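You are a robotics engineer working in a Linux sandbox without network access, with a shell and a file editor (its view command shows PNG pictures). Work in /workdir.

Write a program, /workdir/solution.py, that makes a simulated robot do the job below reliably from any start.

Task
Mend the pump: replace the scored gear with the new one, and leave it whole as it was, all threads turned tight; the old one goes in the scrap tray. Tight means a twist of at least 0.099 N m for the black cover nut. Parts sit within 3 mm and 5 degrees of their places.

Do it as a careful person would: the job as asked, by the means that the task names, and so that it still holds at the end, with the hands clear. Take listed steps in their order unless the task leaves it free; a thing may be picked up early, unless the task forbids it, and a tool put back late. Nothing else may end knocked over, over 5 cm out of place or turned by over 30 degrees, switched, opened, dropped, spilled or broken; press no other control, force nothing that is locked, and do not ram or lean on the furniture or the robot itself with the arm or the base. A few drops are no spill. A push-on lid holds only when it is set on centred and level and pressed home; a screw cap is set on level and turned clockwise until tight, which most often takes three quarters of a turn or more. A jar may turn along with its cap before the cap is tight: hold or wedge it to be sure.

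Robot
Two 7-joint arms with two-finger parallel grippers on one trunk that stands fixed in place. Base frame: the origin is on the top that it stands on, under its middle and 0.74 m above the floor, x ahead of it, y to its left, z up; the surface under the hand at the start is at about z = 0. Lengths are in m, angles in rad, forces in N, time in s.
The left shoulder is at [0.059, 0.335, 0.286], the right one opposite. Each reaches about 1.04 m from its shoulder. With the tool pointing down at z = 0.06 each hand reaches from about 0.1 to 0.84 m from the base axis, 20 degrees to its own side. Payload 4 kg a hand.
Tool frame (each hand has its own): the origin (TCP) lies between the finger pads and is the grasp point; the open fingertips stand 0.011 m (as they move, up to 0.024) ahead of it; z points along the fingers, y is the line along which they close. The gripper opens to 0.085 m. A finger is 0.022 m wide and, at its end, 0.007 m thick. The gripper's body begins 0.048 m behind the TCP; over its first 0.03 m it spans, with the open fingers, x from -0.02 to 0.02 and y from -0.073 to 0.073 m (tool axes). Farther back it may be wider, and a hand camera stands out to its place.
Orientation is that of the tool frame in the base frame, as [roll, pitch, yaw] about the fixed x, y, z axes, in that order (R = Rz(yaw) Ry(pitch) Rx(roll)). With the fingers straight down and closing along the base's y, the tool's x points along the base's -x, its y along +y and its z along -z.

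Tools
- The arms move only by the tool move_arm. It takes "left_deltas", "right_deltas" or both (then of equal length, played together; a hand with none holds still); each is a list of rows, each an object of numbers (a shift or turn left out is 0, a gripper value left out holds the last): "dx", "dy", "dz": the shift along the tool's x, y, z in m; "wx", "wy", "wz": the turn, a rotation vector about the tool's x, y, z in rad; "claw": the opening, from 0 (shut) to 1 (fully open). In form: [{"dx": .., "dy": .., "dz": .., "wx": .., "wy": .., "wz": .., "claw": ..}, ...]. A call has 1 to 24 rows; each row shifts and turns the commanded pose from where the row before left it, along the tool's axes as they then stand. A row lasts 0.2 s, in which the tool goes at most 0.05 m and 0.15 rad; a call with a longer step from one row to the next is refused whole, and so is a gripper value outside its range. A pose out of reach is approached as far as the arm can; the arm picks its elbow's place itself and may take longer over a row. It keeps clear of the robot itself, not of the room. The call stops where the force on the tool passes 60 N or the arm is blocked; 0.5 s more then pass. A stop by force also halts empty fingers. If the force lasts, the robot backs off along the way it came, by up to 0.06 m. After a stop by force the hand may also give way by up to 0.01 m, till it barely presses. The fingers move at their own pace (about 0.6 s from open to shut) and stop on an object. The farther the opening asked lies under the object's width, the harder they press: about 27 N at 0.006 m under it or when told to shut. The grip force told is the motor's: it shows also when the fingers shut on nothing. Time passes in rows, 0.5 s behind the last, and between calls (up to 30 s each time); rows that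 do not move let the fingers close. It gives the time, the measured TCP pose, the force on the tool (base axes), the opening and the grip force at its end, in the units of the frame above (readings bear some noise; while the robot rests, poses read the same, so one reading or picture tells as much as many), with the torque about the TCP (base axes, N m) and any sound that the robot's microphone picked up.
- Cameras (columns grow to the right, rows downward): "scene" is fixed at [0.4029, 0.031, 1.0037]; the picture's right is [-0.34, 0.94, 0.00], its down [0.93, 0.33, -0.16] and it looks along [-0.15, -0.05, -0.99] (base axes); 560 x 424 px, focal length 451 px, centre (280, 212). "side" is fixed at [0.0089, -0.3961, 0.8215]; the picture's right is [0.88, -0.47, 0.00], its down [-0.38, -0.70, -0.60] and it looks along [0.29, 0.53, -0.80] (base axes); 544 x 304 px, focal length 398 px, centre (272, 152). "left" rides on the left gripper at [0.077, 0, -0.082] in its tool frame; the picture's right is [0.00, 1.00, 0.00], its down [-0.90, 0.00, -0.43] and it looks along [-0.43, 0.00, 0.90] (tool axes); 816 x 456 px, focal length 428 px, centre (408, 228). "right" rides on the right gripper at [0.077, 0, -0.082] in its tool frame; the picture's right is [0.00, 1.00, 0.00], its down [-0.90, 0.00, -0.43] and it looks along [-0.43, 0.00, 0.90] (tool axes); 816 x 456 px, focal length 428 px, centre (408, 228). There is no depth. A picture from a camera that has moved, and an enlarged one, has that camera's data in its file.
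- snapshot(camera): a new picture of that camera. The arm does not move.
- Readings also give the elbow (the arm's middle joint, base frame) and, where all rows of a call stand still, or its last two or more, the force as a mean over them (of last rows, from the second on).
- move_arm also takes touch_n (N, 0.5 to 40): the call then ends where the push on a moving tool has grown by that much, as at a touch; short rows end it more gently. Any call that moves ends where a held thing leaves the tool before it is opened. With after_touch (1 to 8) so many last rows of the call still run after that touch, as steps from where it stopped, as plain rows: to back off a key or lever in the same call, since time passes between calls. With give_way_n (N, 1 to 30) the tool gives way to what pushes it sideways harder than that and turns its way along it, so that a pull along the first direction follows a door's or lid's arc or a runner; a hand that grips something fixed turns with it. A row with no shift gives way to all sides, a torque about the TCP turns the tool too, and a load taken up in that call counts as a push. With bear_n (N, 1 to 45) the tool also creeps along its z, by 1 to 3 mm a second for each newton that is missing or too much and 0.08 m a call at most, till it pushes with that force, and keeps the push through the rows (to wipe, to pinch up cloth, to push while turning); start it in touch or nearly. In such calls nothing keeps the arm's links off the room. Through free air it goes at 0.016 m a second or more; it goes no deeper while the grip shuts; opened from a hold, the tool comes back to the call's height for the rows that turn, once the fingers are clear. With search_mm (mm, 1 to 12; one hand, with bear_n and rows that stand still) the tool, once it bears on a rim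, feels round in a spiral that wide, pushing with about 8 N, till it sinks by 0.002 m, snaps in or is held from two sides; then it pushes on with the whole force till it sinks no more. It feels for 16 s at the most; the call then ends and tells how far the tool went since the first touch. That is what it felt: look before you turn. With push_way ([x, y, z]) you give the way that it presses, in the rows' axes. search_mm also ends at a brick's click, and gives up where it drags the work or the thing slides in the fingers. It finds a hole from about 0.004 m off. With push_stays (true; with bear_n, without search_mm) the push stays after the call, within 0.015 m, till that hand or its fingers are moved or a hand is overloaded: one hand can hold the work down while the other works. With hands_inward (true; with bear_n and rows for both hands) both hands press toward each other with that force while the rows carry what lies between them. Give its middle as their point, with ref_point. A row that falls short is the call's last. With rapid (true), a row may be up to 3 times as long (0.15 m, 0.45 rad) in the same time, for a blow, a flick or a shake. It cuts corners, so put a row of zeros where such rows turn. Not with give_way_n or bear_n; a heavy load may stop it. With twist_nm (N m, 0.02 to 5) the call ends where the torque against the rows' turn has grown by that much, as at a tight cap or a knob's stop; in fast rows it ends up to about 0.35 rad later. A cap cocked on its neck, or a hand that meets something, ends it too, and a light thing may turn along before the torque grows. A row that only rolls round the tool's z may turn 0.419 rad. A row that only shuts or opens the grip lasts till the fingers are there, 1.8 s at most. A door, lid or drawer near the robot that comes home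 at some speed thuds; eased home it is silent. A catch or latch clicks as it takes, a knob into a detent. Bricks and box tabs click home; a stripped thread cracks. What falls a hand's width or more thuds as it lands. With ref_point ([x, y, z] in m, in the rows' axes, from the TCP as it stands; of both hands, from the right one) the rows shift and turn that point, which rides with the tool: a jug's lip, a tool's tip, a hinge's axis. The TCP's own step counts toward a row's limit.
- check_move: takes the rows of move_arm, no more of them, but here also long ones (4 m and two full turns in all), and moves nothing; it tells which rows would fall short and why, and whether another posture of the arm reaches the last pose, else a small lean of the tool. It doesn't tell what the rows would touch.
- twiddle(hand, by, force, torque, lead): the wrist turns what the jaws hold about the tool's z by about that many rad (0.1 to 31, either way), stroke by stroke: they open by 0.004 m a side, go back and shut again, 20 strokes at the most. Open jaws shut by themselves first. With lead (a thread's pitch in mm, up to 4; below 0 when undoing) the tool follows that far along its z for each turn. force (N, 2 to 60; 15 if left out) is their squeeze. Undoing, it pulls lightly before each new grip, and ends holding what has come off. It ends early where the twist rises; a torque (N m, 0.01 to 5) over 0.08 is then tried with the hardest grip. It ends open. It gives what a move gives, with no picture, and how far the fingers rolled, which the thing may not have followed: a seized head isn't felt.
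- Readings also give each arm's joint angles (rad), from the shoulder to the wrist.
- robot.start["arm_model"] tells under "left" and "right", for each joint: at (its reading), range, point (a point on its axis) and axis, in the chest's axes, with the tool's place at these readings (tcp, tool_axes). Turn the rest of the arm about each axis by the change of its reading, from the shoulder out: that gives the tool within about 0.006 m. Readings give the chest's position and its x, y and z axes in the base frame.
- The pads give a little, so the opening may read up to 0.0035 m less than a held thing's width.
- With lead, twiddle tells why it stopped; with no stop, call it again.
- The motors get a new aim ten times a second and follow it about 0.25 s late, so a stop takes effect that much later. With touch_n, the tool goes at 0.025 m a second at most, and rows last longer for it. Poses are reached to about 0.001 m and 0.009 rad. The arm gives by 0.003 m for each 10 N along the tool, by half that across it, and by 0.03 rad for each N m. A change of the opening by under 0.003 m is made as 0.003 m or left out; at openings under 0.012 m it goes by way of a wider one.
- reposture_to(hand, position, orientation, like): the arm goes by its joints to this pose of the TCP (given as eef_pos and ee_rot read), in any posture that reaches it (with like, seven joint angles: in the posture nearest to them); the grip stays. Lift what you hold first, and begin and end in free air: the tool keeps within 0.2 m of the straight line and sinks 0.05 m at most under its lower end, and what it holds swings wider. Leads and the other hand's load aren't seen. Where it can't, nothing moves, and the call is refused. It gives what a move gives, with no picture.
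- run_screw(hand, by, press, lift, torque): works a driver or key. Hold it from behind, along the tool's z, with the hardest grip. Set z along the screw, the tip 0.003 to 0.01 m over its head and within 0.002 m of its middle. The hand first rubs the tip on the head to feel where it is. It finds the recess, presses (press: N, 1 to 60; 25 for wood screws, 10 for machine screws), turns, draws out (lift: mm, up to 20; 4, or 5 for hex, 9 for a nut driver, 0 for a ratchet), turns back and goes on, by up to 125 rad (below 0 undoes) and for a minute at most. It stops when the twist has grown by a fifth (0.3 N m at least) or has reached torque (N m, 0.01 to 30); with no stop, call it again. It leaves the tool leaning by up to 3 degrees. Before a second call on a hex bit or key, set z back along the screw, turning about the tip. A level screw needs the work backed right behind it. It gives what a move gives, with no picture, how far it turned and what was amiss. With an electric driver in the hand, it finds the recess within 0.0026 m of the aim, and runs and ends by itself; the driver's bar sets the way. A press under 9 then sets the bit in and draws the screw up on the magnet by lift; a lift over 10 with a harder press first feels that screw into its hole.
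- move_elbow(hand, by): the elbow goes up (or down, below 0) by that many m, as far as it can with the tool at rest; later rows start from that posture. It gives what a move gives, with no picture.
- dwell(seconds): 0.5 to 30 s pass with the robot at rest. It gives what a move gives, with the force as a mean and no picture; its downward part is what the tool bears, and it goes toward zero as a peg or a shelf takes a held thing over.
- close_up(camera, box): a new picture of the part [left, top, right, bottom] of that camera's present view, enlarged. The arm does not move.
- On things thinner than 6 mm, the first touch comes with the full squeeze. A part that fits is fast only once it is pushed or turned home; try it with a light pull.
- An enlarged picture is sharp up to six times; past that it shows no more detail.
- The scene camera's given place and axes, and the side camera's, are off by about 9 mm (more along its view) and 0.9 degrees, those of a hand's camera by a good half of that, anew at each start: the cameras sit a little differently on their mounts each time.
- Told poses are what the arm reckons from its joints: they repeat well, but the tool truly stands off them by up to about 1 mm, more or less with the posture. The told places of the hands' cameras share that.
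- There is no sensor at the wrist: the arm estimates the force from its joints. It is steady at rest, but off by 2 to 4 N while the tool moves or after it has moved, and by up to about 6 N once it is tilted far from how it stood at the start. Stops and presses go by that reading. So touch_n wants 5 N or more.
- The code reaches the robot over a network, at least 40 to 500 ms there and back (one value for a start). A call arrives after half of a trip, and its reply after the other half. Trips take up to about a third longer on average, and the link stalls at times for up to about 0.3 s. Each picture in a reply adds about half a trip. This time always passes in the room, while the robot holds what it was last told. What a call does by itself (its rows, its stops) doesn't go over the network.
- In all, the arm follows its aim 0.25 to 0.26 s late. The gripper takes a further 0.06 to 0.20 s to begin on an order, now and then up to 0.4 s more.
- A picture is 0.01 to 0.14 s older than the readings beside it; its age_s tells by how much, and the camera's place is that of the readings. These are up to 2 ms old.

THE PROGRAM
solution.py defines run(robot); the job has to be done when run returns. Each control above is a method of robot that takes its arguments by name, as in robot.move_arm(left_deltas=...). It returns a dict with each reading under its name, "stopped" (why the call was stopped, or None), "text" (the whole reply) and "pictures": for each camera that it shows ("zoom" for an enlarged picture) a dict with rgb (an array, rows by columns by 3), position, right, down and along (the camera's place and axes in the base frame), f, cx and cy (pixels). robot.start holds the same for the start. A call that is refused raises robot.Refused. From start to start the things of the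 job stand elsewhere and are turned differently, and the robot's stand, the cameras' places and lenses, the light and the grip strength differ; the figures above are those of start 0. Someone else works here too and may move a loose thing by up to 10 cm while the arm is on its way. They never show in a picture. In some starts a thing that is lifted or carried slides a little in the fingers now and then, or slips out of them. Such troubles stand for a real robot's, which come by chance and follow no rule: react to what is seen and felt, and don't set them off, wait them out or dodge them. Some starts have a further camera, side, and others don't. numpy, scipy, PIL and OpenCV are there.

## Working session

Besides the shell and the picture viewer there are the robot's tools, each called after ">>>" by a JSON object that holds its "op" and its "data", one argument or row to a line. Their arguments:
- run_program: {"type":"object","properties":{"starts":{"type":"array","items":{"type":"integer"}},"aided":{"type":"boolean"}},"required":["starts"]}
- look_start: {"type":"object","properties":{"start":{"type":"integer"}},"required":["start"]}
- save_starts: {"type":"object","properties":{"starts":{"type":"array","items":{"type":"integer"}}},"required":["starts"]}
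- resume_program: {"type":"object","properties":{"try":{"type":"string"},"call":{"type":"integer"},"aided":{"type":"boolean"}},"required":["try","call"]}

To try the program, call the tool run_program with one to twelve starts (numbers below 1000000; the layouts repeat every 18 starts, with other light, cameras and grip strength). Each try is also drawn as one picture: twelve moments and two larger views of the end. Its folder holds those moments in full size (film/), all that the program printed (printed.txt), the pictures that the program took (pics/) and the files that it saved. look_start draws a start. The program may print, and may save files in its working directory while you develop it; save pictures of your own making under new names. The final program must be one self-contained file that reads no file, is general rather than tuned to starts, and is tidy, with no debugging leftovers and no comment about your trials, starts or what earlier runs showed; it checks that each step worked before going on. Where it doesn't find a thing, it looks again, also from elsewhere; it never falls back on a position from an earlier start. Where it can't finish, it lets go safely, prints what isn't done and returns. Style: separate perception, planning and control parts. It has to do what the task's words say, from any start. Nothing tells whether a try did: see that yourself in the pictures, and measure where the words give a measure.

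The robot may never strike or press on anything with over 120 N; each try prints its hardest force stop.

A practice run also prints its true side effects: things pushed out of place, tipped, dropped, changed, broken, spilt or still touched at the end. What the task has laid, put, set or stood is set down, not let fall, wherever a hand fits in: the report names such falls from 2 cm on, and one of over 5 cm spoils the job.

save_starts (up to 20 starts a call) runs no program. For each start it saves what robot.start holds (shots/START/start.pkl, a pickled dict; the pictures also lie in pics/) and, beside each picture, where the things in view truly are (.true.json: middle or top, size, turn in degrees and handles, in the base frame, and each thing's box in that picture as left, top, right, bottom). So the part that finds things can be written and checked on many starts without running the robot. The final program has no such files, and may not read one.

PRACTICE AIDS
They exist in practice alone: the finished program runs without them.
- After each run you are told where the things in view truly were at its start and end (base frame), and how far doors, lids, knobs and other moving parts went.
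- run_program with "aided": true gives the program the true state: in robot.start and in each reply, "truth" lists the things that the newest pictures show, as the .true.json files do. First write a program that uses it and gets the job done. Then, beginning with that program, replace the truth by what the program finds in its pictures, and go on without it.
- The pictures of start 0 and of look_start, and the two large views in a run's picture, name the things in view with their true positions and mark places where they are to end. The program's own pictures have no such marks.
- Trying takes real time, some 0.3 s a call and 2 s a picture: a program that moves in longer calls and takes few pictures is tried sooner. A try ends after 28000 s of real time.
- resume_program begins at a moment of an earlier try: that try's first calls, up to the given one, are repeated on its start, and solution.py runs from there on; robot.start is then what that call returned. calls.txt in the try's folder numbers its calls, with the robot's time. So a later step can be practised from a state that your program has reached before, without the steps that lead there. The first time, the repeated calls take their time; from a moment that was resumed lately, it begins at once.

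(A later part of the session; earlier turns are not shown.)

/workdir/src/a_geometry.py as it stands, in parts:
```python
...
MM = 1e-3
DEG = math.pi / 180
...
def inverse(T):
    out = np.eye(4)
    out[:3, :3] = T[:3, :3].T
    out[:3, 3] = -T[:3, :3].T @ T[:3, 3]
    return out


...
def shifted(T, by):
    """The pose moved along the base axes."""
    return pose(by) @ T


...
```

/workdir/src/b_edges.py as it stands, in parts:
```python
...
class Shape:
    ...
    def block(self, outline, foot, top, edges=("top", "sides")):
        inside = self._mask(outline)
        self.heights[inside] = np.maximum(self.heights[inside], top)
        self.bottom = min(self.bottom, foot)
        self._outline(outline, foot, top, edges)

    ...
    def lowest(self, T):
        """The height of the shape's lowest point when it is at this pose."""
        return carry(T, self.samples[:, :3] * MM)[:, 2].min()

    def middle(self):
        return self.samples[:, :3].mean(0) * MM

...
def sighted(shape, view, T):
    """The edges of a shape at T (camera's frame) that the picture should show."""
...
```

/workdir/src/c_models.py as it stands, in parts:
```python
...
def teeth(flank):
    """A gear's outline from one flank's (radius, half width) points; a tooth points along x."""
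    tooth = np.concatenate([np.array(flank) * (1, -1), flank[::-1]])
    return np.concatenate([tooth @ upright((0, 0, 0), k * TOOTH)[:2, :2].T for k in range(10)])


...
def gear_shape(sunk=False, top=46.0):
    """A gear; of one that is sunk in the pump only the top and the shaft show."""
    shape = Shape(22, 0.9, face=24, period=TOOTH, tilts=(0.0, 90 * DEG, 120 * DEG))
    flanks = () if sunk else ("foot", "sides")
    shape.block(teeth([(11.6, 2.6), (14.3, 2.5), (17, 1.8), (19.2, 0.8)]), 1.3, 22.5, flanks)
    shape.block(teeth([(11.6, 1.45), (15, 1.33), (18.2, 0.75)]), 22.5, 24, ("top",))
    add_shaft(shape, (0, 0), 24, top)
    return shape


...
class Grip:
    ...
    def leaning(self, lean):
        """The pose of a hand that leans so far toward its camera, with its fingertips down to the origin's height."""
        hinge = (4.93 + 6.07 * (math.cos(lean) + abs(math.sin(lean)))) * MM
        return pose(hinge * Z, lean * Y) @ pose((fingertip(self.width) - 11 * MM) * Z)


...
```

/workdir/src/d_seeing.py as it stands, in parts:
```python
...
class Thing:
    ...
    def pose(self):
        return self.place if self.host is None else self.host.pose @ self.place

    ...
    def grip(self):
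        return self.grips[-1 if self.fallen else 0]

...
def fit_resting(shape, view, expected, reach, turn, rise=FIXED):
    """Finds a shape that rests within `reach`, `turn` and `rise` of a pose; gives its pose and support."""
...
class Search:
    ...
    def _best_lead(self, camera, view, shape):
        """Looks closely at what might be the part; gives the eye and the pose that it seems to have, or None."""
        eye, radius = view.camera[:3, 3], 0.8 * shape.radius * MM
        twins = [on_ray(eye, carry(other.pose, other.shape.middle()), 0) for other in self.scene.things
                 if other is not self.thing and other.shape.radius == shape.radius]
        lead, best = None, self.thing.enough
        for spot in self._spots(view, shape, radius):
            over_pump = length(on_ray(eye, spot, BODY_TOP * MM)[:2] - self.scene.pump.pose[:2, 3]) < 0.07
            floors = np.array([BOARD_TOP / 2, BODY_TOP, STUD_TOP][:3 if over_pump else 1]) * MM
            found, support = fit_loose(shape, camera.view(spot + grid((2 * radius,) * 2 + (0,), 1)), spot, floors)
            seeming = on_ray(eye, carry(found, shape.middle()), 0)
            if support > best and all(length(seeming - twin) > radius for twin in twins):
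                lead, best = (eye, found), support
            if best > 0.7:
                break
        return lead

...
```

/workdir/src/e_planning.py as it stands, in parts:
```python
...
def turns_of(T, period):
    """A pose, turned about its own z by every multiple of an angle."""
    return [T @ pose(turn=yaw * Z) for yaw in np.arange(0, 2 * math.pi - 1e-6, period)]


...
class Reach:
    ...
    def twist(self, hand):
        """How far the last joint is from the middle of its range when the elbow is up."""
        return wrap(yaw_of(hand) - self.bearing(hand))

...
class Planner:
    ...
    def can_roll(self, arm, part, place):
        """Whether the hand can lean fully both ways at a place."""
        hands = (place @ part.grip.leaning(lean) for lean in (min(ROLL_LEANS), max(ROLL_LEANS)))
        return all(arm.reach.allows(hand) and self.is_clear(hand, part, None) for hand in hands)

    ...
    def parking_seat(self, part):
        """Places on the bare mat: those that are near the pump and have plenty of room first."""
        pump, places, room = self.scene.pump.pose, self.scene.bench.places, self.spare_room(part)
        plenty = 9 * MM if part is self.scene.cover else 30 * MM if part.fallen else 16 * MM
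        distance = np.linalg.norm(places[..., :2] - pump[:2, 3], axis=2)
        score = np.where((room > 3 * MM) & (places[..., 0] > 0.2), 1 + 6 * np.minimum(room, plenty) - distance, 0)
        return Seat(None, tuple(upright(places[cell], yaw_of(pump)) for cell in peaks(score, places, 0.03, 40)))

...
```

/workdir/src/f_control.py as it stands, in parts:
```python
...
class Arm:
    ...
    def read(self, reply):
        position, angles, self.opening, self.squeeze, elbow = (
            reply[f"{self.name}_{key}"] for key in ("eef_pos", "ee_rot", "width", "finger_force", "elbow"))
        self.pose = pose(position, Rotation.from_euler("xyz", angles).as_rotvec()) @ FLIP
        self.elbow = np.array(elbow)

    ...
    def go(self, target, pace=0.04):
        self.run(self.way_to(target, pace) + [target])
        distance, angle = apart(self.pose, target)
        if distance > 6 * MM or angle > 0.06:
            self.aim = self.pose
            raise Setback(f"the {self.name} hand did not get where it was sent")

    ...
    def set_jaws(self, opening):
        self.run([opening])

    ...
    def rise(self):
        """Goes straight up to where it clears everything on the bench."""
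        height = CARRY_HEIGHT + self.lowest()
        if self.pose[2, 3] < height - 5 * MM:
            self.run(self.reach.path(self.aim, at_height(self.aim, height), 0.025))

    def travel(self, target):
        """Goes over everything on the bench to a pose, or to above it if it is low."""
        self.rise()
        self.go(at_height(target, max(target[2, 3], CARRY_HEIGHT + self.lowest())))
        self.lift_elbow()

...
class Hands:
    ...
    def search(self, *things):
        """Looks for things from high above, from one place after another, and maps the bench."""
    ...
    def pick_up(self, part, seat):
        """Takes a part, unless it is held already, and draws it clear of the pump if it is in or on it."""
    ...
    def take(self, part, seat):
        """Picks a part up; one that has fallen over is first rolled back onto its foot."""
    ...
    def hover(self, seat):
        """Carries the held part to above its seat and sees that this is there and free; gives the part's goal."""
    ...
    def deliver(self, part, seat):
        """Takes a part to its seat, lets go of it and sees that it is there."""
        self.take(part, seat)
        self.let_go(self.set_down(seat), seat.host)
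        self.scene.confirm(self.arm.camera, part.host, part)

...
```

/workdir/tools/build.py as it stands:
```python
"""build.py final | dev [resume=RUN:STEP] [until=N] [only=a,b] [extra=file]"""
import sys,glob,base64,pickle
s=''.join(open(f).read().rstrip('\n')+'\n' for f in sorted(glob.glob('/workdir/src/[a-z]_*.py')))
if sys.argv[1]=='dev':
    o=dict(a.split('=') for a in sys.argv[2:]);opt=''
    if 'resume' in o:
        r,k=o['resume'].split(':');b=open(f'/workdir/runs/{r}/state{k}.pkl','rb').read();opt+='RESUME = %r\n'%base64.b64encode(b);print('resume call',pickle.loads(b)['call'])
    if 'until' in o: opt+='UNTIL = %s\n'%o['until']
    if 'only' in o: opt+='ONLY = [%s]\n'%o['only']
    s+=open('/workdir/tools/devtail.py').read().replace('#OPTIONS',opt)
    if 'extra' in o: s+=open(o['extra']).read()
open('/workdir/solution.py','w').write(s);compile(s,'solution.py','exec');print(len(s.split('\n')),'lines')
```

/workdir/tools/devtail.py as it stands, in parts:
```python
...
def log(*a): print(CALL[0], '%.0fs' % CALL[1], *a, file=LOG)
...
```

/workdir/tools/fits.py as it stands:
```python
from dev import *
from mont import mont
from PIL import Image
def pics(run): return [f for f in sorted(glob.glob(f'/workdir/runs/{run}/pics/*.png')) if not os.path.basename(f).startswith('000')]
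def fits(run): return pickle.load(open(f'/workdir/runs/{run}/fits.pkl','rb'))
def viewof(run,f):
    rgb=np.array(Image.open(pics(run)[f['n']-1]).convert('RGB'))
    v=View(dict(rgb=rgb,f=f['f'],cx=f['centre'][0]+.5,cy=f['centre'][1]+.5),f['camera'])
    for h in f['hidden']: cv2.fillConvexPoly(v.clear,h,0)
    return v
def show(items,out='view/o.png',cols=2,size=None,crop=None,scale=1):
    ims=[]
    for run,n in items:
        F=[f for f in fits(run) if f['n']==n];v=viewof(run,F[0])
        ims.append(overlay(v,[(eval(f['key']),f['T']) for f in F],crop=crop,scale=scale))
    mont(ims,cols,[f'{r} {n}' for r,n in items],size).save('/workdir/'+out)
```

```bash
cd /workdir && grep -v " [lr] move" runs/020_start41/log.txt | awk '{print}' | sed 's/ TRUE/ T/; s/  */ /g' | cut -c1-125 | sed -n 1,200p | awk '!/sup 0\.[0-3]/' | cut -c1-125 | head -90
```

```text
0 0s STEP 0 looking over the bench
2 10s l repo 0 (420.0 400.2 440.0) y10.2 t0.1 err [ 20. 411.7 20. ] [ -3 -3 -2964] w 85.1 ff 0 F [ 0 -1 1] q [0. 0.] 
4 20s r repo 0 (420.1 -492.2 439.6) y-23.6 t0.3 err [20.1 0.4 19.6] [ 4 7 2729] w 85.1 ff 0 F [-1 0 0] q [0. 0.] 
11 26s MOUNT True [4.6 2.21 2.92] [-3.32 6.92 0.23]
19 36s MOUNT True [-3.43 -3.82 3.28] [ 5.16 0.75 -0.17]
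23 43s fit#10 pump(True) (223.3 -88.7 0.3) y-0.1 t0.0 sup 0.92 n 744 mv [-0.4 0. 0.3] -0.1 T [223. -89. 51.] -90.0 0
24 43s fit#11 tray() (265.2 -311.2 0.0) y61.9 t0.0 sup 0.96 n 135 mv [-2. -5.3 0. ] -0.2 
25 43s fit#12 gear() (147.2 151.7 14.7) y15.8 t0.0 sup 0.89 n 820 mv [ 2.2 -2.9 9. ] -2.2 T [147. 151. 37.] 88.0 0
28 49s fit#14 gear() (147.9 151.1 14.9) y15.9 t0.1 sup 0.87 n 743 mv [ 0.7 -0.6 0.3] 0.1 T [147. 151. 37.] 88.0 0
30 51s STEP 1 drop new gear
36 66s fit#16 gear() (146.9 151.4 12.7) y15.9 t0.0 sup 0.70 n 802 mv [-0.8 0.1 0. ] -0.0 T [147. 151. 37.] 88.0 0
38 68s fit#17 gear() (146.6 150.6 12.7) y15.8 t0.0 sup 0.61 n 744 mv [-0.3 -0.7 0. ] -0.1 T [147. 151. 37.] 88.0 0
44 78s DROP new gear
47 82s SETBACK the new gear has left the fingers
48 84s STEP 1 drop new gear
51 88s SETBACK the new gear is not where it was
55 94s fit#21 gear() (306.7 -222.7 1.6) y30.3 t0.1 sup 0.69 n 813 mv [ 0.1 -2.4 -4.1] 12.3 T [ 307. -224. 23.] 30.0 0
78 129s fit#43 gear() (306.4 -223.0 1.6) y30.2 t0.2 sup 0.74 n 908 mv [-0.4 -0.3 0.1] -0.1 T [ 307. -224. 23.] 30.0 0
80 131s STEP 1 drop new gear
83 138s fit#45 gear() (306.3 -223.9 -1.3) y30.2 t0.0 sup 0.57 n 815 mv [-0.2 -0.9 0. ] -0.0 T [ 307. -224. 23.] 30.0 0
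85 140s fit#46 gear() (306.5 -223.9 -1.3) y30.3 t0.0 sup 0.48 n 738 mv [0.2 0. 0. ] 0.0 T [ 307. -224. 23.] 30.0 0
92 149s fit#48 gear() (367.0 -196.0 24.5) y36.1 t0.1 sup 0.73 n 512 mv [0.8 0.2 1.8] 0.1 T [ 367. -196. 47.] 36.0 0
97 156s fit#49 gear() (368.5 -196.3 0.0) y35.9 t0.0 sup 0.72 n 817 mv [ 1.5 -0.3 0. ] -0.1 T [ 369. -196. 23.] 36.0 0
97 156s STEP 2 drop new gear
100 159s fit#50 gear() (368.5 -196.1 0.0) y35.8 t0.0 sup 0.69 n 817 mv [-0. 0.1 0. ] -0.0 T [ 369. -196. 23.] 36.0 0
102 161s fit#51 gear() (368.6 -196.1 0.0) y35.9 t0.0 sup 0.66 n 742 mv [0.1 0.1 0. ] 0.0 T [ 369. -196. 23.] 36.0 0
108 170s SETBACK the right hand did not get where it was sent
109 171s STEP 2 drop new gear
112 175s SETBACK the right hand did not get where it was sent
113 176s STEP 2 drop new gear
116 180s SETBACK the right hand did not get where it was sent
127 199s fit#57 pump(True) (223.2 -88.5 0.5) y0.1 t0.1 sup 0.79 n 741 mv [1.3 0.3 0.5] 0.1 T [223. -89. 51.] -90.0 0
128 199s fit#58 tray() (265.5 -310.4 0.0) y62.0 t0.0 sup 0.93 n 135 mv [-1.6 -5.4 0. ] -0.1 
129 199s fit#59 gear() (366.2 -195.1 0.7) y-0.1 t0.0 sup 0.74 n 667 mv [ 0.3 -2.7 -5. ] -18.1 T [ 367. -196. 23.] 36.0 0
132 204s fit#61 gear() (366.5 -195.2 1.2) y-0.2 t0.1 sup 0.70 n 890 mv [ 0.3 -0.1 0.5] -0.1 T [ 367. -196. 23.] 36.0 0
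134 206s STEP 2 drop new gear
137 213s fit#63 gear() (366.2 -196.1 -1.3) y-0.2 t0.0 sup 0.64 n 815 mv [-0.2 -0.6 0. ] 0.0 T [ 367. -196. 23.] 36.0 0
139 216s fit#64 gear() (366.2 -196.1 -1.3) y-0.2 t0.0 sup 0.48 n 752 mv [-0. -0. 0.] 0.0 T [ 367. -196. 23.] 36.0 0
146 227s DROP new gear
149 231s SETBACK the new gear has left the fingers
150 232s STEP 2 drop new gear
153 237s SETBACK the new gear is not where it was
157 244s fit#68 gear() (397.8 56.4 1.5) y36.7 t0.0 sup 0.57 n 884 mv [ 0.6 0.9 -4.2] 18.7 T [399. 56. 23.] 73.0 0
```

```bash
cd /workdir && grep -v " [lr] move" runs/020_start37/log.txt | sed 's/ TRUE/ T/; s/  */ /g' | cut -c1-115 | sed -n '/DROP/,$p' | awk '!/sup 0\.[0-3]/' | head -48; for s in 37 39 41; do grep "fit#.*gear" runs/020_start$s/log.txt | grep -o "sup 0.[0-4]" | sort | uniq -c | tr '\n' ' '; echo; done
```

```text
43 74s DROP new gear
46 79s SETBACK the new gear has left the fingers
47 80s STEP 1 drop new gear
50 84s SETBACK the new gear is not where it was
54 90s fit#21 gear() (159.2 -133.6 1.7) y2.0 t0.1 sup 0.78 n 844 mv [-1. -0.5 -4. ] -16.0 T [ 159. -134. 23.] 38.0 
57 93s fit#23 gear() (158.8 -134.3 2.1) y1.9 t0.3 sup 0.82 n 838 mv [-0.4 -0.7 0.4] -0.1 T [ 159. -134. 23.] 38.0 0
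59 95s STEP 1 drop new gear
65 110s fit#25 gear() (158.7 -134.0 -1.3) y2.0 t0.0 sup 0.78 n 817 mv [0.3 0.1 0. ] 0.0 T [ 159. -134. 23.] 38.0 0
67 112s fit#26 gear() (158.6 -133.6 -1.3) y2.0 t0.0 sup 0.60 n 734 mv [-0.1 0.5 0. ] -0.0 T [ 159. -134. 23.] 38.0 
74 120s fit#28 gear() (204.9 -92.4 22.9) y-0.5 t0.1 sup 0.71 n 520 mv [ 0.6 -1. 1.8] -0.2 T [205. -92. 46.] 36.0 0
79 126s fit#29 gear() (205.1 -91.6 0.0) y-0.0 t0.0 sup 0.81 n 823 mv [ 0.1 -0.6 0. ] 0.0 T [205. -92. 23.] 36.0 0
79 126s STEP 2 drop new gear
82 129s fit#30 gear() (205.1 -91.8 0.0) y0.1 t0.0 sup 0.88 n 869 mv [ 0. -0.2 0. ] 0.1 T [205. -92. 23.] 36.0 0
84 131s fit#31 gear() (205.1 -91.7 0.0) y-0.0 t0.0 sup 0.81 n 813 mv [-0.1 0.1 0. ] -0.1 T [205. -92. 23.] 36.0 0
90 139s DROP new gear
93 143s SETBACK the new gear has left the fingers
94 144s STEP 2 drop new gear
97 148s SETBACK the new gear is not where it was
101 154s fit#35 gear() (230.6 -181.8 1.5) y7.5 t0.1 sup 0.85 n 839 mv [-0.7 -2.1 -4.2] -10.5 T [ 231. -182. 23.] 44
104 157s fit#37 gear() (231.0 -181.5 1.0) y7.6 t0.1 sup 0.84 n 818 mv [ 0.4 0.2 -0.5] 0.0 T [ 231. -182. 23.] 44.0 
106 159s STEP 2 drop new gear
109 165s fit#39 gear() (230.7 -181.3 -1.3) y7.7 t0.0 sup 0.72 n 816 mv [0.3 1.4 0. ] 0.1 T [ 231. -182. 23.] 44.0 0
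111 167s SETBACK the new gear is not where it was
116 174s fit#42 gear() (193.0 -109.3 1.6) y10.4 t0.2 sup 0.84 n 868 mv [-2. -0.8 -4.1] -7.6 T [ 193. -109. 23.] 46.
119 177s fit#44 gear() (193.1 -109.3 1.5) y10.4 t0.2 sup 0.83 n 797 mv [ 0.1 0. -0. ] 0.0 T [ 193. -109. 23.] 46.0 
121 179s STEP 2 drop new gear
124 185s fit#46 gear() (193.2 -109.0 -1.3) y10.6 t0.0 sup 0.73 n 816 mv [0.3 0.4 0. ] 0.2 T [ 193. -109. 23.] 46.0 
126 187s fit#47 gear() (193.0 -108.5 -1.3) y10.5 t0.0 sup 0.61 n 755 mv [-0.2 0.5 0. ] -0.1 T [ 193. -109. 23.] 46.
133 196s fit#49 gear() (451.2 -52.0 24.3) y36.0 t0.1 sup 0.79 n 525 mv [ 0.6 -0.6 1.8] -0.1 T [451. -52. 47.] 72.0 
138 203s fit#50 gear() (451.1 -52.8 0.0) y36.0 t0.0 sup 0.82 n 823 mv [ 0.1 -0.8 0. ] 0.1 T [451. -53. 23.] 72.0 0
      3 sup 0.0       6 sup 0.1       2 sup 0.2 
      2 sup 0.0       3 sup 0.1       3 sup 0.2 
     31 sup 0.0     115 sup 0.1      28 sup 0.2       4 sup 0.3       2 sup 0.4 
```

```bash
cd /workdir && python - <<'E'
def sub(f,a,b):
    s=open(f).read(); assert s.count(a)==1,(f,a,s.count(a)); open(f,'w').write(s.replace(a,b))
sub('src/c_models.py','''    shape.block(teeth([(11.6, 1.45), (15, 1.33), (18.2, 0.75)]), 22.5, 24, ("top",))
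''','''    shape.block(teeth([(11.6, 1.45), (15, 1.33), (18.2, 0.75)]), 0, 24, ("top", "foot"))
''')
sub('src/d_seeing.py','if best > 0.7:','if best > 0.65:')
E
cat > tools/x_drop.py <<'E'

import dataclasses
def drop_test(job, part, height, lean):
    done = []
    def step():
        h = job.hands
        if not done:
            done.append(1)
            seat = job.planner.parking_seat(part)
            h.take(part, seat); goal = h.hover(seat); a = h.arm
            T = shifted(goal, height * Z) @ inverse(part.place)
            a.go(T @ pose(turn=lean * Y)); log('DROP', part.name)
            a.run([0.05, a.aim, a.aim]); a.rise(); a.set_jaws(0.0)
        h.deliver(part, job.planner.parking_seat(part))
    return 'drop ' + part.name, step
def topple_test(job, part):
    done = []
    def step():
        h = job.hands
        if not done:
            done.append(1); grips = part.grips
            part.grips = (dataclasses.replace(grips[0], leans=(33 * DEG,)), grips[1])
            try: h.pick_up(part, None)
            finally: part.grips = grips
            part.fallen = True; a = h.arm; seat = job.planner.parking_seat(part)
            P = next(T for p in seat.places for T in turns_of(p, 20 * DEG) if job.planner.can_roll(a, part, T) and abs(a.reach.twist(T)) < 2)
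            H = P @ part.grip.leaning(-40 * DEG); H = shifted(H, max(0, 3 * MM - part.shape.lowest(H @ part.place)) * Z)
            part.fallen = False
            a.travel(H); a.go(H, pace=0.015); log('DROP', part.name)
            a.run([0.05, a.aim, a.aim]); a.rise(); a.set_jaws(0.0)
        h.deliver(part, job.planner.parking_seat(part))
    return 'topple ' + part.name, step
_steps0 = _steps
def _steps(self):
    s = _steps0(self); sc = self.scene; n = sc.nuts[0]
    return s[:1] + [topple_test(self, sc.new_gear), s[1], topple_test(self, n), drop_test(self, n, 0.1, 0.5)]
E
python tools/build.py dev extra=tools/x_drop.py; cd tools; python - <<'E'
from fits import *
g=gear_shape();print(g.lowest(np.eye(4)),g.middle())
for run,n in (('019_start34',13),):
    f=[f for f in fits(run) if f['n']==n][0];v=viewof(run,f);print(len(sighted(g,v,inverse(v.camera)@f['T'])[0]),f['s'],fit_resting(g,v,f['T'],.004,3)[1])
E
```

```text
1922 lines
0.0 [-0.    -0.     0.017]
854 0.8337236533957846 0.8337236533957846
```

>>> {"op": "run_program", "data": {
  "starts": [38,40,43],
  "aided": true
}}

```text
start 38: the program ran to its end; ended at 794 s after 563 calls; force stops 0; side effects: none; picture: runs/021_start38/film.png
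truly, at the start (base frame, m): drive gear middle [0.294, 0.031, 0.075], turned -72.0 degrees; new gear middle [0.266, 0.265, 0.037], turned -171.0 degrees; gear cover middle [0.294, 0.056, 0.082], turned -90.0 degrees; black cover nut middle [0.294, 0.103, 0.082], turned -90.0 degrees; black cover nut middle [0.256, 0.009, 0.082], turned -90.0 degrees; black cover nut middle [0.332, 0.009, 0.082], turned -90.0 degrees; scrap tray top [0.351, -0.16, 0.004], turned -106.0 degrees; scrap tray middle [0.351, -0.16, 0.015], turned -106.0 degrees; gear pump body middle [0.294, 0.052, 0.051], turned -90.0 degrees; oil pump board middle [0.294, 0.052, 0.011], turned -90.0 degrees; gear pump leaflet middle [0.6, 0.111, 0.133], turned -89.0 degrees; gear board middle [0.296, 0.245, 0.007], turned -90.0 degrees; blue work t-shirt middle [0.265, -0.423, 0.039], its own corners (two of the hem, then the upper outer ends) [[0.145, -0.367, 0.002], [0.22, -0.399, 0.002], [0.245, -0.489, 0.001], [0.197, -0.295, 0.001]], the middle of its top edge [0.384, -0.445, 0.002], 14% lying open; crane pump handle middle [0.822, -0.14, 0.374], turned to -0.0 degrees (shut 0.0, open 40.0)
truly, at the end (base frame, m): drive gear middle [0.295, 0.031, 0.075], turned -72.0 degrees; new gear middle [0.424, -0.054, 0.023], turned 144.0 degrees; gear cover middle [0.295, 0.056, 0.082], turned -90.0 degrees; black cover nut middle [0.223, -0.095, 0.007], turned 29.0 degrees; black cover nut middle [0.257, 0.009, 0.082], turned -90.0 degrees; black cover nut middle [0.333, 0.009, 0.082], turned -90.0 degrees; scrap tray top [0.351, -0.16, 0.004], turned -106.0 degrees; blue work t-shirt middle [0.265, -0.423, 0.039], its own corners (two of the hem, then the upper outer ends) [[0.145, -0.367, 0.002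], [0.22, -0.399, 0.002], [0.245, -0.489, 0.001], [0.197, -0.295, 0.001]], the middle of its top edge [0.384, -0.445, 0.002], 14% lying open; folded work t-shirt middle [0.516, 0.505, 0.029], turned -89.0 degrees
truly, parts that move: crane pump handle turns from 0 (shut) to 40 (open) degrees: -0 at the start, -0 to -0 on the way, -0 at the end
Setback: the new gear is not where it was.
Setback: the new gear has left the fingers.
Setback: the first nut has left the fingers.
Setback: the first nut is not where it was.
Setback: the first nut is not where it was.
Setback: the first nut is not where it was.
Setback: the first nut is not where it was.
Setback: the first nut is not where it was.
Setback: the first nut is not where it was.
Setback: the first nut is not where it was.
Setback: the first nut is not where it was.
Setback: the first nut is not where it was.
Setback: the first nut is not where it was.
Setback: the first nut is not where it was.
Stopped: the first nut is not where it was. Not done: topple first nut, drop first nut.

start 40: the program ran to its end; ended at 841 s after 535 calls; force stops 0; side effects: none; picture: runs/021_start40/film.png
truly, at the start (base frame, m): drive gear middle [0.294, -0.039, 0.075], turned -72.0 degrees; new gear middle [0.2, 0.168, 0.037], turned 67.0 degrees; gear cover middle [0.294, -0.015, 0.082], turned -90.0 degrees; black cover nut middle [0.294, 0.033, 0.082], turned -90.0 degrees; black cover nut middle [0.256, -0.061, 0.082], turned -90.0 degrees; black cover nut middle [0.332, -0.061, 0.082], turned -90.0 degrees; scrap tray top [0.297, -0.247, 0.004], turned -116.0 degrees; gear pump leaflet middle [0.599, 0.037, 0.133], turned -90.0 degrees; scrap tray middle [0.297, -0.247, 0.015], turned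 -116.0 degrees; crane pump handle middle [0.822, -0.21, 0.374], turned to -0.0 degrees (shut 0.0, open 40.0); gear pump body middle [0.294, -0.018, 0.051], turned -90.0 degrees; oil pump board middle [0.294, -0.018, 0.011], turned -90.0 degrees; gear board middle [0.296, 0.175, 0.007], turned -90.0 degrees
truly, at the end (base frame, m): drive gear middle [0.294, -0.039, 0.075], turned -72.0 degrees; new gear middle [0.454, 0.093, 0.023], turned -108.0 degrees; gear cover middle [0.294, -0.015, 0.082], turned -90.0 degrees; black cover nut middle [0.336, -0.125, 0.006], turned 149.0 degrees; black cover nut middle [0.256, -0.061, 0.082], turned -90.0 degrees; black cover nut middle [0.332, -0.061, 0.082], turned -90.0 degrees; scrap tray top [0.297, -0.247, 0.004], turned -116.0 degrees; folded work t-shirt middle [0.516, 0.434, 0.029], turned -89.0 degrees; folded work t-shirt middle [0.508, 0.432, 0.009], turned -91.0 degrees; blue work t-shirt middle [0.265, -0.494, 0.039], its own corners (two of the hem, then the upper outer ends) [[0.145, -0.437, 0.002], [0.22, -0.47, 0.002], [0.245, -0.56, 0.001], [0.197, -0.366, 0.001]], the middle of its top edge [0.384, -0.515, 0.002], 14% lying open; crane pump handle middle [0.822, -0.21, 0.374], turned to -0.0 degrees (shut 0.0, open 40.0)
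truly, parts that move: crane pump handle turns from 0 (shut) to 40 (open) degrees: -0 at the start, -0 to -0 on the way, -0 at the end
Setback: the new gear has left the fingers.
Setback: the new gear is not where it was.
Setback: the first nut has left the fingers.
Setback: the first nut is not where it was.
Setback: the first nut is not where it was.
Setback: the first nut is not where it was.
Setback: the first nut is not where it was.
Setback: the first nut has left the fingers.
Setback: the first nut is not where it was.
Setback: the first nut is not where it was.
Setback: no hand gets at both the first nut and its place.
Setback: no hand gets at both the first nut and its place.
Setback: no hand gets at both the first nut and its place.
Setback: no hand gets at both the first nut and its place.
Setback: no hand gets at both the first nut and its place.
Setback: no hand gets at both the first nut and its place.
Setback: no hand gets at both the first nut and its place.
Setback: no hand gets at both the first nut and its place.
Setback: no hand gets at both the first nut and its place.
Stopped: no hand gets at both the first nut and its place. Not done: drop first nut.

start 43: the program ran to its end; ended at 60 s after 37 calls; force stops 0; side effects: idler new is still touched; picture: runs/021_start43/film.png
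truly, at the start (base frame, m): drive gear middle [0.223, -0.11, 0.075], turned -72.0 degrees; new gear middle [0.147, 0.12, 0.037], turned 152.0 degrees; gear cover middle [0.223, -0.085, 0.082], turned -90.0 degrees; black cover nut middle [0.223, -0.038, 0.082], turned -90.0 degrees; black cover nut middle [0.185, -0.132, 0.082], turned -90.0 degrees; black cover nut middle [0.261, -0.132, 0.082], turned -90.0 degrees; scrap tray top [0.245, -0.275, 0.004], turned -87.0 degrees; gear pump leaflet middle [0.528, -0.034, 0.133], turned -90.0 degrees; blue work t-shirt middle [0.194, -0.564, 0.039], its own corners (two of the hem, then the upper outer ends) [[0.075, -0.508, 0.002], [0.15, -0.541, 0.002], [0.175, -0.63, 0.001], [0.126, -0.436, 0.001]], the middle of its top edge [0.313, -0.586, 0.002], 14% lying open; scrap tray middle [0.245, -0.275, 0.015], turned -87.0 degrees; gear pump body middle [0.223, -0.089, 0.051], turned -90.0 degrees; oil pump board middle [0.223, -0.089, 0.011], turned -90.0 degrees; gear board middle [0.226, 0.104, 0.007], turned -90.0 degrees
truly, at the end (base frame, m): drive gear middle [0.223, -0.11, 0.075], turned -72.0 degrees; new gear middle [0.147, 0.12, 0.037], turned 152.0 degrees; gear cover middle [0.223, -0.085, 0.082], turned -90.0 degrees; black cover nut middle [0.223, -0.038, 0.082], turned -90.0 degrees; black cover nut middle [0.185, -0.132, 0.082], turned -90.0 degrees; black cover nut middle [0.261, -0.132, 0.082], turned -90.0 degrees; scrap tray top [0.245, -0.275, 0.004], turned -87.0 degrees; gear board middle [0.226, 0.104, 0.007], turned -90.0 degrees; gear pump body middle [0.223, -0.089, 0.051], turned -90.0 degrees; oil pump board middle [0.223, -0.089, 0.011], turned -90.0 degrees; folded work t-shirt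 middle [0.438, 0.361, 0.009], turned -91.0 degrees; folded work t-shirt middle [0.445, 0.363, 0.029], turned -89.0 degrees; gear pump leaflet middle [0.528, -0.034, 0.133], turned -90.0 degrees; scrap tray middle [0.245, -0.275, 0.015], turned -87.0 degrees

  File "solution.py", line 1883, in run
    try: _run(Proxy(robot))
         ~~~~^^^^^^^^^^^^^^
  File "solution.py", line 1757, in run
    job.attempt(steps[0][1])
    ~~~~~~~~~~~^^^^^^^^^^^^^
  File "solution.py", line 1624, in attempt
    return step()
  File "solution.py", line 1876, in g
    f()
    ~^^
  File "solution.py", line 1911, in step
    P = next(T for p in seat.places for T in turns_of(p, 20 * DEG) if job.planner.can_roll(a, part, T) and abs(a.reach.twist(T)) < 2)
StopIteration
```

```bash
cd /workdir && cat > tools/lv.py <<'E'
"""lv.py RUN from to [m] [minsup]: compact log"""
import sys,re
run,a,b=sys.argv[1],int(sys.argv[2]),int(sys.argv[3]);mv='m' in sys.argv[4:];ms=([float(x) for x in sys.argv[4:] if x!='m']+[0])[0]
for l in open(f'/workdir/runs/{run}/log.txt'):
    w=l.split()
    if not w or not w[0].isdigit() or not a<=int(w[0])<=b: continue
    if w[2] in 'lr':
        if not mv and 'STOP' not in l: continue
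        l=re.sub(r'err \[.*?\] \[.*?\] ','',l);l=re.sub(r' q \[.*?\]','',l)
    m=re.search(r'sup (\S+)',l)
    if m and float(m[1])<ms: continue
    if 'height' in l: continue
    l=re.sub(r' n \d+ mv \[.*?\] \S+','',l);l=re.sub(r'^(\d+) \d+s',r'\1',l)
    print(re.sub(r' +',' ',l).replace('TRUE','T').replace('fit','').replace('()','').replace('. ',' ').replace('.]',']').replace('.0 ',' ').replace('SETBACK','SB').rstrip()[:150])
E
python tools/lv.py 021_start40 30 150 .45 | head -50
```

```text
30 STEP 1 topple new gear
34 #16 gear (200.1 167.1 14.0) y30.6 t0 sup 0.79 T [200 168 37] 67 0
36 #17 gear (199.8 167.3 14.0) y30.6 t0 sup 0.71 T [200 168 37] 67 0
41 DROP new gear
44 SB the new gear has left the fingers
45 STEP 1 topple new gear
49 SB the new gear is not where it was
128 #92 gear (420 -142.5 19.6) y-124.8 t90.1 sup 0.69 T [ 400 -155 19] 121 90
131 #94 gear (419.3 -141.9 20.4) y-124.8 t90 sup 0.75 T [ 400 -155 19] 121 90
133 STEP 1 topple new gear
138 #96 gear (419.9 -143.5 18.9) y-124.8 t90 sup 0.65 T [ 400 -155 19] 121 90
140 #97 gear (420.7 -143.2 18.9) y-124.9 t90 sup 0.54 T [ 400 -155 19] 121 90
```

```bash
cd /workdir && python tools/lv.py 021_start40 141 185 m .45 | head -50; python tools/lv.py 021_start40 49 128 m .38 | head -20
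```

```text
141 l move 10 tou 8 (407 -152.2 28.7) y-148.7 t24.9 w 49.9 ff 0 F [-1 -1 0]
142 l move 2 (406.4 -152.7 29.3) y-148.7 t25.3 w 37.9 ff 41 F [-1 0 0]
143 l move 6 (405.5 -151.9 154.0) y-148.6 t25.2 w 37.9 ff 42 F [-2 0 -1]
144 l move 18 (201.1 -151.5 154.2) y-80.3 t34.7 w 37.9 ff 41 F [-1 0 0]
146 l move 8 (200.7 -151.2 50.8) y-80.2 t35.3 w 37.9 ff 42 F [-2 -1 -1]
147 l move 12 tou 7 (201.7 -152.1 29.4) y-80.2 t35.5 w 37.9 ff 42 F [-1 0 5]
148 l move 1 (201.1 -151.5 27.4) y-80.2 t35.5 w 49.9 ff 0 F [-2 1 1]
149 l move 5 (200.8 -151.4 147.2) y-80.2 t35.5 w 49.9 ff 0 F [-2 -1 2]
150 l move 1 (200.4 -151.5 147.1) y-80.2 t35.2 w 85.2 ff 0 F [-2 0 4]
151 l move 15 (329.3 0.7 360.2) y-179.9 t25.6 w 85.2 ff 0 F [-2 0 2]
153 #100 gear (203.6 -148.7 2.7) y15.7 t0.3 sup 0.86 T [ 203 -148 23] -128 0
154 l move 5 (399.3 131 360.2) y-179.9 t25.6 w 85.2 ff 0 F [-4 1 1]
156 #102 gear (203.2 -147.7 2.2) y15.7 t0.2 sup 0.84 T [ 203 -148 23] -128 0
157 l move 1 (399.1 130.6 360.4) y-179.9 t25.1 w 19.9 ff 0 F [-2 2 0]
159 l move 1 (399.1 130.6 360.4) y-179.9 t25.1 w 23.3 ff 0 F [-2 3 0]
160 l move 18 (202.6 -149.6 145.2) y-74.3 t0.2 w 23.3 ff 0 F [-2 1 0]
161 #104 gear (203 -148.5 0.0) y15.7 t0 sup 0.75 T [ 203 -148 23] -128 0
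162 l move 5 (202.8 -148.7 76.9) y-74.4 t0.2 w 23.3 ff 0 F [-1 2 1]
163 #105 gear (202.8 -148.3 0.0) y15.8 t0 sup 0.58 T [ 203 -148 23] -128 0
164 l move 5 tou 8 (202.9 -148.5 52.3) y-74.4 t0.2 w 23.3 ff 0 F [-1 2 1]
165 l move 2 (202.6 -148 52.1) y-74.4 t0.4 w 12.7 ff 42 F [0 1 2]
166 l move 5 (203 -147.8 173.5) y-74.4 t0.4 w 12.7 ff 42 F [-1 2 -2]
167 l move 10 (452.9 93.1 171.7) y-54.2 t0.4 w 12.7 ff 42 F [-1 -1 -2]
169 l move 8 (453.8 92.3 73.4) y-54.2 t0.4 w 12.7 ff 42 F [-3 1 -1]
170 #107 gear (454.3 91.2 23.0) y35.8 t0.2 sup 0.82 T [454 92 45] -108 0
171 l move 4 tou 8 (453.3 93.3 54.1) y-54.3 t0.4 w 12.7 ff 42 F [ 0 -2 0]
172 l move 5 tou 7 (453.5 92.7 51.8) y-54.2 t0.4 w 12.7 ff 42 F [-1 1 2] STOP stopped in row 5 (left hand): the force on the tool changed by as much a
173 l move 1 (453.5 92.7 51.8) y-54.2 t0.4 w 22.1 ff 0 F [-1 1 2]
174 l move 4 (453.7 92.6 146.9) y-54.2 t0.2 w 22.1 ff 0 F [-1 2 1]
175 #108 gear (454 92.2 0.0) y35.9 t0 sup 0.65 T [454 93 23] -108 0
175 STEP 2 taking off the first nut
176 l move 1 (453.6 92.7 145.9) y-54.2 t0.4 w 18.7 ff 0 F [-1 2 2]
177 l move 17 (294.3 32.4 146.4) y179.5 t0.5 w 18.7 ff 0 F [0 2 3]
178 #109 pump(True) (294.2 -19.4 1.5) y-0.2 t0.1 sup 0.88 T [294 -18 51] -90 0
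179 #110 nut (294.2 31.8 77.8) y-0.2 t0 sup 0.67 T [294 33 82] -90 0
180 l move 3 (293.5 32 119.3) y179.6 t0.3 w 18.7 ff 0 F [-1 2 2]
181 #111 nut (294 31.9 77.8) y-0.2 t0 sup 0.74 T [294 33 82] -90 0
182 l move 3 tou 8 (294.1 32.1 105.3) y179.7 t0.1 w 18.7 ff 0 F [-2 0 3]
183 l move 3 (294.2 32 104.2) y179.7 t0.3 w 18.7 ff 0 F [-3 2 3]
184 #112 pump(True) (294 -19.3 1.2) y-0.3 t0.2 sup 0.83 T [294 -18 51] -90 0
184 #112 nut (294.2 31.9 77.5) y-0.5 t0 sup 0.78 T [294 33 82] -90 0
185 l move 2 (294.5 31.9 104.4) y179.7 t0.3 w 12.7 ff 42 F [-1 1 1]
49 SB the new gear is not where it was
50 r move 1 (200.4 167.5 145.5) y75.5 t0.4 w 85.2 ff 0 F [1 0 0]
51 r move 18 (330.4 0 360.3) y-179.9 t25.9 w 85.2 ff 0 F [-1 -1 0]
74 r move 5 (400.4 -130.3 360.3) y179.9 t25.3 w 85.2 ff 0 F [-1 0 0]
79 #45 gear (400.9 -157.6 30.4) y51.5 t87.8 sup 0.38 T [ 400 -155 19] 121 90
97 r move 7 (269.8 71 359.7) y180 t25.6 w 85.2 ff 0 F [ 0 -1 -1]
120 r move 6 (279.8 -110.1 359.6) y-180 t25.4 w 85.2 ff 0 F [-1 1 0]
128 #92 gear (420 -142.5 19.6) y-124.8 t90.1 sup 0.69 T [ 400 -155 19] 121 90
```

```bash
cd /workdir && python tools/lv.py 021_start40 228 540 .4 | grep -v "pump\|tray\|STEP" | head -64
```

```text
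229 #123 nut (417.4 -113.9 19.7) y120.2 t0.4 sup 0.64 T [ 418 -113 24] 30 1
234 #124 nut (418.4 -114.9 0.0) y121 t0 sup 0.57 T [ 419 -114 6] 30 0
237 #125 nut (418.8 -114.8 0.0) y119.8 t0 sup 0.66 T [ 419 -114 6] 30 0
239 #126 nut (419.1 -113.7 0.0) y121.3 t0 sup 0.58 T [ 419 -114 6] 30 0
245 DROP first nut
248 SB the first nut has left the fingers
252 SB the first nut is not where it was
256 #129 nut (248.5 -75.4 5.1) y-0 t0 sup 0.43 T [256 -61 82] -90 0
256 #129 nut (250.7 -69.3 9.2) y-87.7 t97.5 sup 0.44 T [256 -61 82] -90 0
256 #129 nut (248.3 -74.6 15.4) y90 t180 sup 0.42 T [256 -61 82] -90 0
256 #129 nut (255.9 -62.2 74.7) y59.9 t0 sup 0.89 T [256 -61 82] -90 0
256 #129 nut (258.1 -69.9 71.0) y148.6 t97.5 sup 0.42 T [256 -61 82] -90 0
256 #129 nut (255.7 -62.4 84.6) y90 t180 sup 0.54 T [256 -61 82] -90 0
256 #129 nut (255.9 -62.1 75.1) y-0.1 t0 sup 0.89 T [256 -61 82] -90 0
256 #129 nut (256.7 -60.7 97.5) y-90 t180 sup 0.42 T [256 -61 82] -90 0
257 #130 nut (340.4 -75 7.0) y-0.1 t0 sup 0.40 T [332 -61 82] -90 0
257 #130 nut (339.2 -73.9 17.6) y0 t180 sup 0.44 T [332 -61 82] -90 0
257 #130 nut (332.4 -62.4 75.2) y-0.1 t0 sup 0.88 T [332 -61 82] -90 0
257 #130 nut (333.6 -64 74.3) y90 t180 sup 0.43 T [332 -61 82] -90 0
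257 #130 nut (332.4 -62.3 75.8) y59.9 t0 sup 0.88 T [332 -61 82] -90 0
257 #130 nut (330.2 -54.8 92.3) y-30.8 t97.5 sup 0.41 T [332 -61 82] -90 0
257 #130 nut (332.3 -62.1 87.8) y90 t180 sup 0.56 T [332 -61 82] -90 0
259 #132 nut (429 -136.4 11.3) y109.7 t97.5 sup 0.57 T [ 431 -131 7] -40 90
271 #144 nut (248.7 -74.3 9.7) y53.5 t0 sup 0.42 T [256 -61 82] -90 0
271 #144 nut (252.6 -68.8 17.7) y-90.1 t97.5 sup 0.41 T [256 -61 82] -90 0
271 #144 nut (249.2 -73.3 19.7) y0 t180 sup 0.48 T [256 -61 82] -90 0
271 #144 nut (255.8 -62.3 73.6) y59.9 t0 sup 0.84 T [256 -61 82] -90 0
271 #144 nut (253.5 -64.2 77.2) y0 t180 sup 0.46 T [256 -61 82] -90 0
271 #144 nut (255.8 -62.3 74.1) y59.9 t0 sup 0.85 T [256 -61 82] -90 0
271 #144 nut (257.5 -59.7 103.2) y90 t180 sup 0.42 T [256 -61 82] -90 0
272 #145 nut (339.6 -74.5 10.6) y5.6 t0 sup 0.41 T [332 -61 82] -90 0
272 #145 nut (337 -69.9 13.4) y-34.6 t97.5 sup 0.43 T [332 -61 82] -90 0
272 #145 nut (339.2 -73.7 19.9) y90 t180 sup 0.42 T [332 -61 82] -90 0
272 #145 nut (332.5 -62.5 74.6) y-0.3 t0 sup 0.86 T [332 -61 82] -90 0
272 #145 nut (333.8 -64.9 69.9) y-174.6 t180 sup 0.46 T [332 -61 82] -90 0
272 #145 nut (332.4 -62.4 75.2) y-0.3 t0 sup 0.87 T [332 -61 82] -90 0
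272 #145 nut (331.3 -60.6 99.7) y0 t180 sup 0.50 T [332 -61 82] -90 0
274 #147 nut (241.1 52.4 -6.3) y54.8 t0 sup 0.40 T [256 -61 82] -90 0
276 #149 nut (295.3 -40.8 95.8) y180 t180 sup 0.43 T [332 -61 82] -90 0
279 #151 nut (429.3 -136.9 10.1) y108 t97 sup 0.50 T [ 431 -131 7] -40 90
286 #153 nut (430 -136.8 7.8) y109 t97 sup 0.40 T [ 431 -131 7] -40 90
286 SB the first nut is not where it was
291 #155 nut (249.1 -74.9 5.7) y58.4 t0 sup 0.42 T [256 -61 82] -90 0
291 #155 nut (253 -68.4 17.3) y-88.7 t97.5 sup 0.41 T [256 -61 82] -90 0
291 #155 nut (249.2 -73.7 14.8) y166 t180 sup 0.46 T [256 -61 82] -90 0
291 #155 nut (256.3 -62.4 74.4) y59.9 t0 sup 0.89 T [256 -61 82] -90 0
291 #155 nut (258.7 -70.5 70.1) y149.3 t97.5 sup 0.42 T [256 -61 82] -90 0
291 #155 nut (253.9 -64.3 76.6) y-166 t180 sup 0.46 T [256 -61 82] -90 0
291 #155 nut (256.4 -62.3 75.0) y59.9 t0 sup 0.90 T [256 -61 82] -90 0
291 #155 nut (257.7 -59.9 103.3) y-179.1 t180 sup 0.46 T [256 -61 82] -90 0
292 #156 nut (340.6 -75.6 3.6) y1.9 t0 sup 0.40 T [332 -61 82] -90 0
292 #156 nut (336.9 -68 19.0) y-29 t97.5 sup 0.40 T [332 -61 82] -90 0
292 #156 nut (341.2 -74.3 13.2) y0 t180 sup 0.45 T [332 -61 82] -90 0
292 #156 nut (333 -62.6 74.4) y-0.2 t0 sup 0.86 T [332 -61 82] -90 0
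292 #156 nut (332.9 -62.6 85.6) y0 t180 sup 0.60 T [332 -61 82] -90 0
292 #156 nut (332.9 -62.5 75.1) y-0.1 t0 sup 0.86 T [332 -61 82] -90 0
292 #156 nut (331.5 -65 91.7) y120.7 t97.5 sup 0.42 T [332 -61 82] -90 0
292 #156 nut (332.8 -62.4 87.0) y-90 t180 sup 0.63 T [332 -61 82] -90 0
294 #158 nut (429.2 -136.2 12.7) y109.3 t97.5 sup 0.60 T [ 431 -131 7] -40 90
306 #170 nut (248.3 -74.8 5.1) y60.2 t0 sup 0.43 T [256 -61 82] -90 0
306 #170 nut (253 -68.4 17.1) y-89.7 t97.5 sup 0.43 T [256 -61 82] -90 0
306 #170 nut (249.8 -74.3 17.2) y0 t180 sup 0.44 T [256 -61 82] -90 0
306 #170 nut (256.3 -62.4 74.5) y-0.3 t0 sup 0.87 T [256 -61 82] -90 0
306 #170 nut (256.3 -62.4 85.3) y180 t180 sup 0.57 T [256 -61 82] -90 0
```

```bash
cd /workdir && for s in 38 40; do python tools/lv.py 021_start$s 228 570 .3 | grep -v "pump\|tray\|STEP" | grep -v " 8[23]\] " | awk '{k=$2; if ($2 ~ /^#/) {s=0; for(i=1;i<=NF;i++) if($i=="sup") s=$(i+1); if(k!=pk){if(pl&&ps>=.38)print pl; pl=$0;ps=s;pk=k} else if(s>ps){pl=$0;ps=s}} else {if(pl&&ps>=.38)print pl; pl="";pk=""; print}}' | cut -c1-90 | awk '!s[$2 $3 $4 $5 $6 $7 $8]++' | head -$((s==38?14:32)); echo; done
```

```text
228 #110 nut (225.6 -91 21.3) y-32.6 t97.5 sup 0.52 T [223 -95 7] 29 90
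234 #116 nut (401.4 -201.9 15.0) y-165.7 t97.5 sup 0.60 T [223 -95 7] 29 90
252 #133 nut (220.6 -87.5 13.6) y-32.6 t97.5 sup 0.57 T [223 -95 7] 29 90
272 #152 nut (221.4 -90.5 10.4) y-31.7 t97.8 sup 0.58 T [223 -95 7] 29 90
278 #154 nut (221 -90.9 7.8) y-31.2 t97.8 sup 0.40 T [223 -95 7] 29 90
278 SB the first nut is not where it was
286 #159 nut (227.4 -98.4 13.9) y149.8 t97.5 sup 0.68 T [223 -95 7] 29 90
289 #161 nut (226.9 -100.1 8.8) y150.5 t97.4 sup 0.46 T [223 -95 7] 29 90
301 #168 nut (229.5 -96.2 16.9) y148.6 t97.5 sup 0.62 T [223 -95 7] 29 90
321 #187 nut (227.1 -100.8 10.6) y150.6 t97.1 sup 0.48 T [223 -95 7] 29 90
333 #194 nut (229.8 -96.1 18.1) y148 t97.5 sup 0.68 T [223 -95 7] 29 90
336 #196 nut (227.3 -101 10.1) y150.5 t97 sup 0.47 T [223 -95 7] 29 90
348 #203 nut (227.9 -98.3 14.2) y149.1 t97.5 sup 0.66 T [223 -95 7] 29 90
351 #205 nut (226.7 -100.2 8.1) y150.6 t97.2 sup 0.47 T [223 -95 7] 29 90

229 #123 nut (417.4 -113.9 19.7) y120.2 t0.4 sup 0.64 T [ 418 -113 24] 30 1
234 #124 nut (418.4 -114.9 0.0) y121 t0 sup 0.57 T [ 419 -114 6] 30 0
237 #125 nut (418.8 -114.8 0.0) y119.8 t0 sup 0.66 T [ 419 -114 6] 30 0
239 #126 nut (419.1 -113.7 0.0) y121.3 t0 sup 0.58 T [ 419 -114 6] 30 0
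245 DROP first nut
248 SB the first nut has left the fingers
252 SB the first nut is not where it was
259 #132 nut (429 -136.4 11.3) y109.7 t97.5 sup 0.57 T [ 431 -131 7] -40 90
279 #151 nut (429.3 -136.9 10.1) y108 t97 sup 0.50 T [ 431 -131 7] -40 90
286 #153 nut (430 -136.8 7.8) y109 t97 sup 0.40 T [ 431 -131 7] -40 90
294 #158 nut (429.2 -136.2 12.7) y109.3 t97.5 sup 0.60 T [ 431 -131 7] -40 90
314 #177 nut (430.7 -137 9.6) y107.9 t97.1 sup 0.53 T [ 431 -131 7] -40 90
320 #179 nut (429.9 -137.2 7.8) y109.8 t97.1 sup 0.41 T [ 431 -131 7] -40 90
322 #180 nut (429.7 -138.1 7.8) y107.8 t97.1 sup 0.40 T [ 431 -131 7] -40 90
331 #185 nut (429.2 -136.4 12.0) y109.2 t97.5 sup 0.59 T [ 431 -131 7] -40 90
351 #204 nut (430.2 -137.8 7.1) y106.2 t96.7 sup 0.60 T [ 431 -131 7] -40 90
357 #206 nut (430 -137.6 7.8) y109.3 t96.7 sup 0.39 T [ 431 -131 7] -40 90
365 #211 nut (429 -136.3 12.2) y108.6 t97.5 sup 0.58 T [ 431 -131 7] -40 90
385 #230 nut (430 -137.8 8.1) y106.3 t96.9 sup 0.59 T [ 431 -131 7] -40 90
391 #232 nut (429.7 -137.4 7.8) y109.6 t96.9 sup 0.40 T [ 431 -131 7] -40 90
393 #233 nut (429.6 -137.5 7.8) y107.5 t96.9 sup 0.44 T [ 431 -131 7] -40 90
411 #239 nut (384.2 -168.8 2.0) y35.2 t0 sup 0.79 T [ 384 -168 6] -115 0
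414 #241 nut (383.9 -168.4 2.0) y35.1 t0 sup 0.88 T [ 384 -168 6] -115 0
419 #243 nut (383.9 -168.4 0.0) y35.9 t0 sup 0.60 T [ 384 -168 6] -115 0
421 #244 nut (383.8 -168.1 0.0) y35.1 t0 sup 0.64 T [ 384 -168 6] -115 0
430 #247 nut (385.5 -168.9 23.1) y59.6 t0.9 sup 0.57 T [ 386 -169 28] -90 0
435 #248 nut (385 -169.8 0.0) y59.6 t0 sup 0.68 T [ 386 -169 6] -90 0
438 #249 nut (385.1 -169.7 0.0) y59.1 t0 sup 0.63 T [ 386 -169 6] -90 0
440 #250 nut (384.9 -169.5 0.0) y60.1 t0 sup 0.63 T [ 386 -169 6] -90 0
479 #273 nut (335.9 -124.6 15.9) y90 t180 sup 0.79 T [ 336 -125 6] 149 180
482 #275 nut (336 -124.1 15.1) y37.8 t179.9 sup 0.65 T [ 336 -125 6] 149 180
487 #277 nut (336 -125.5 11.1) y38 t179.9 sup 0.55 T [ 336 -125 6] 149 180
```

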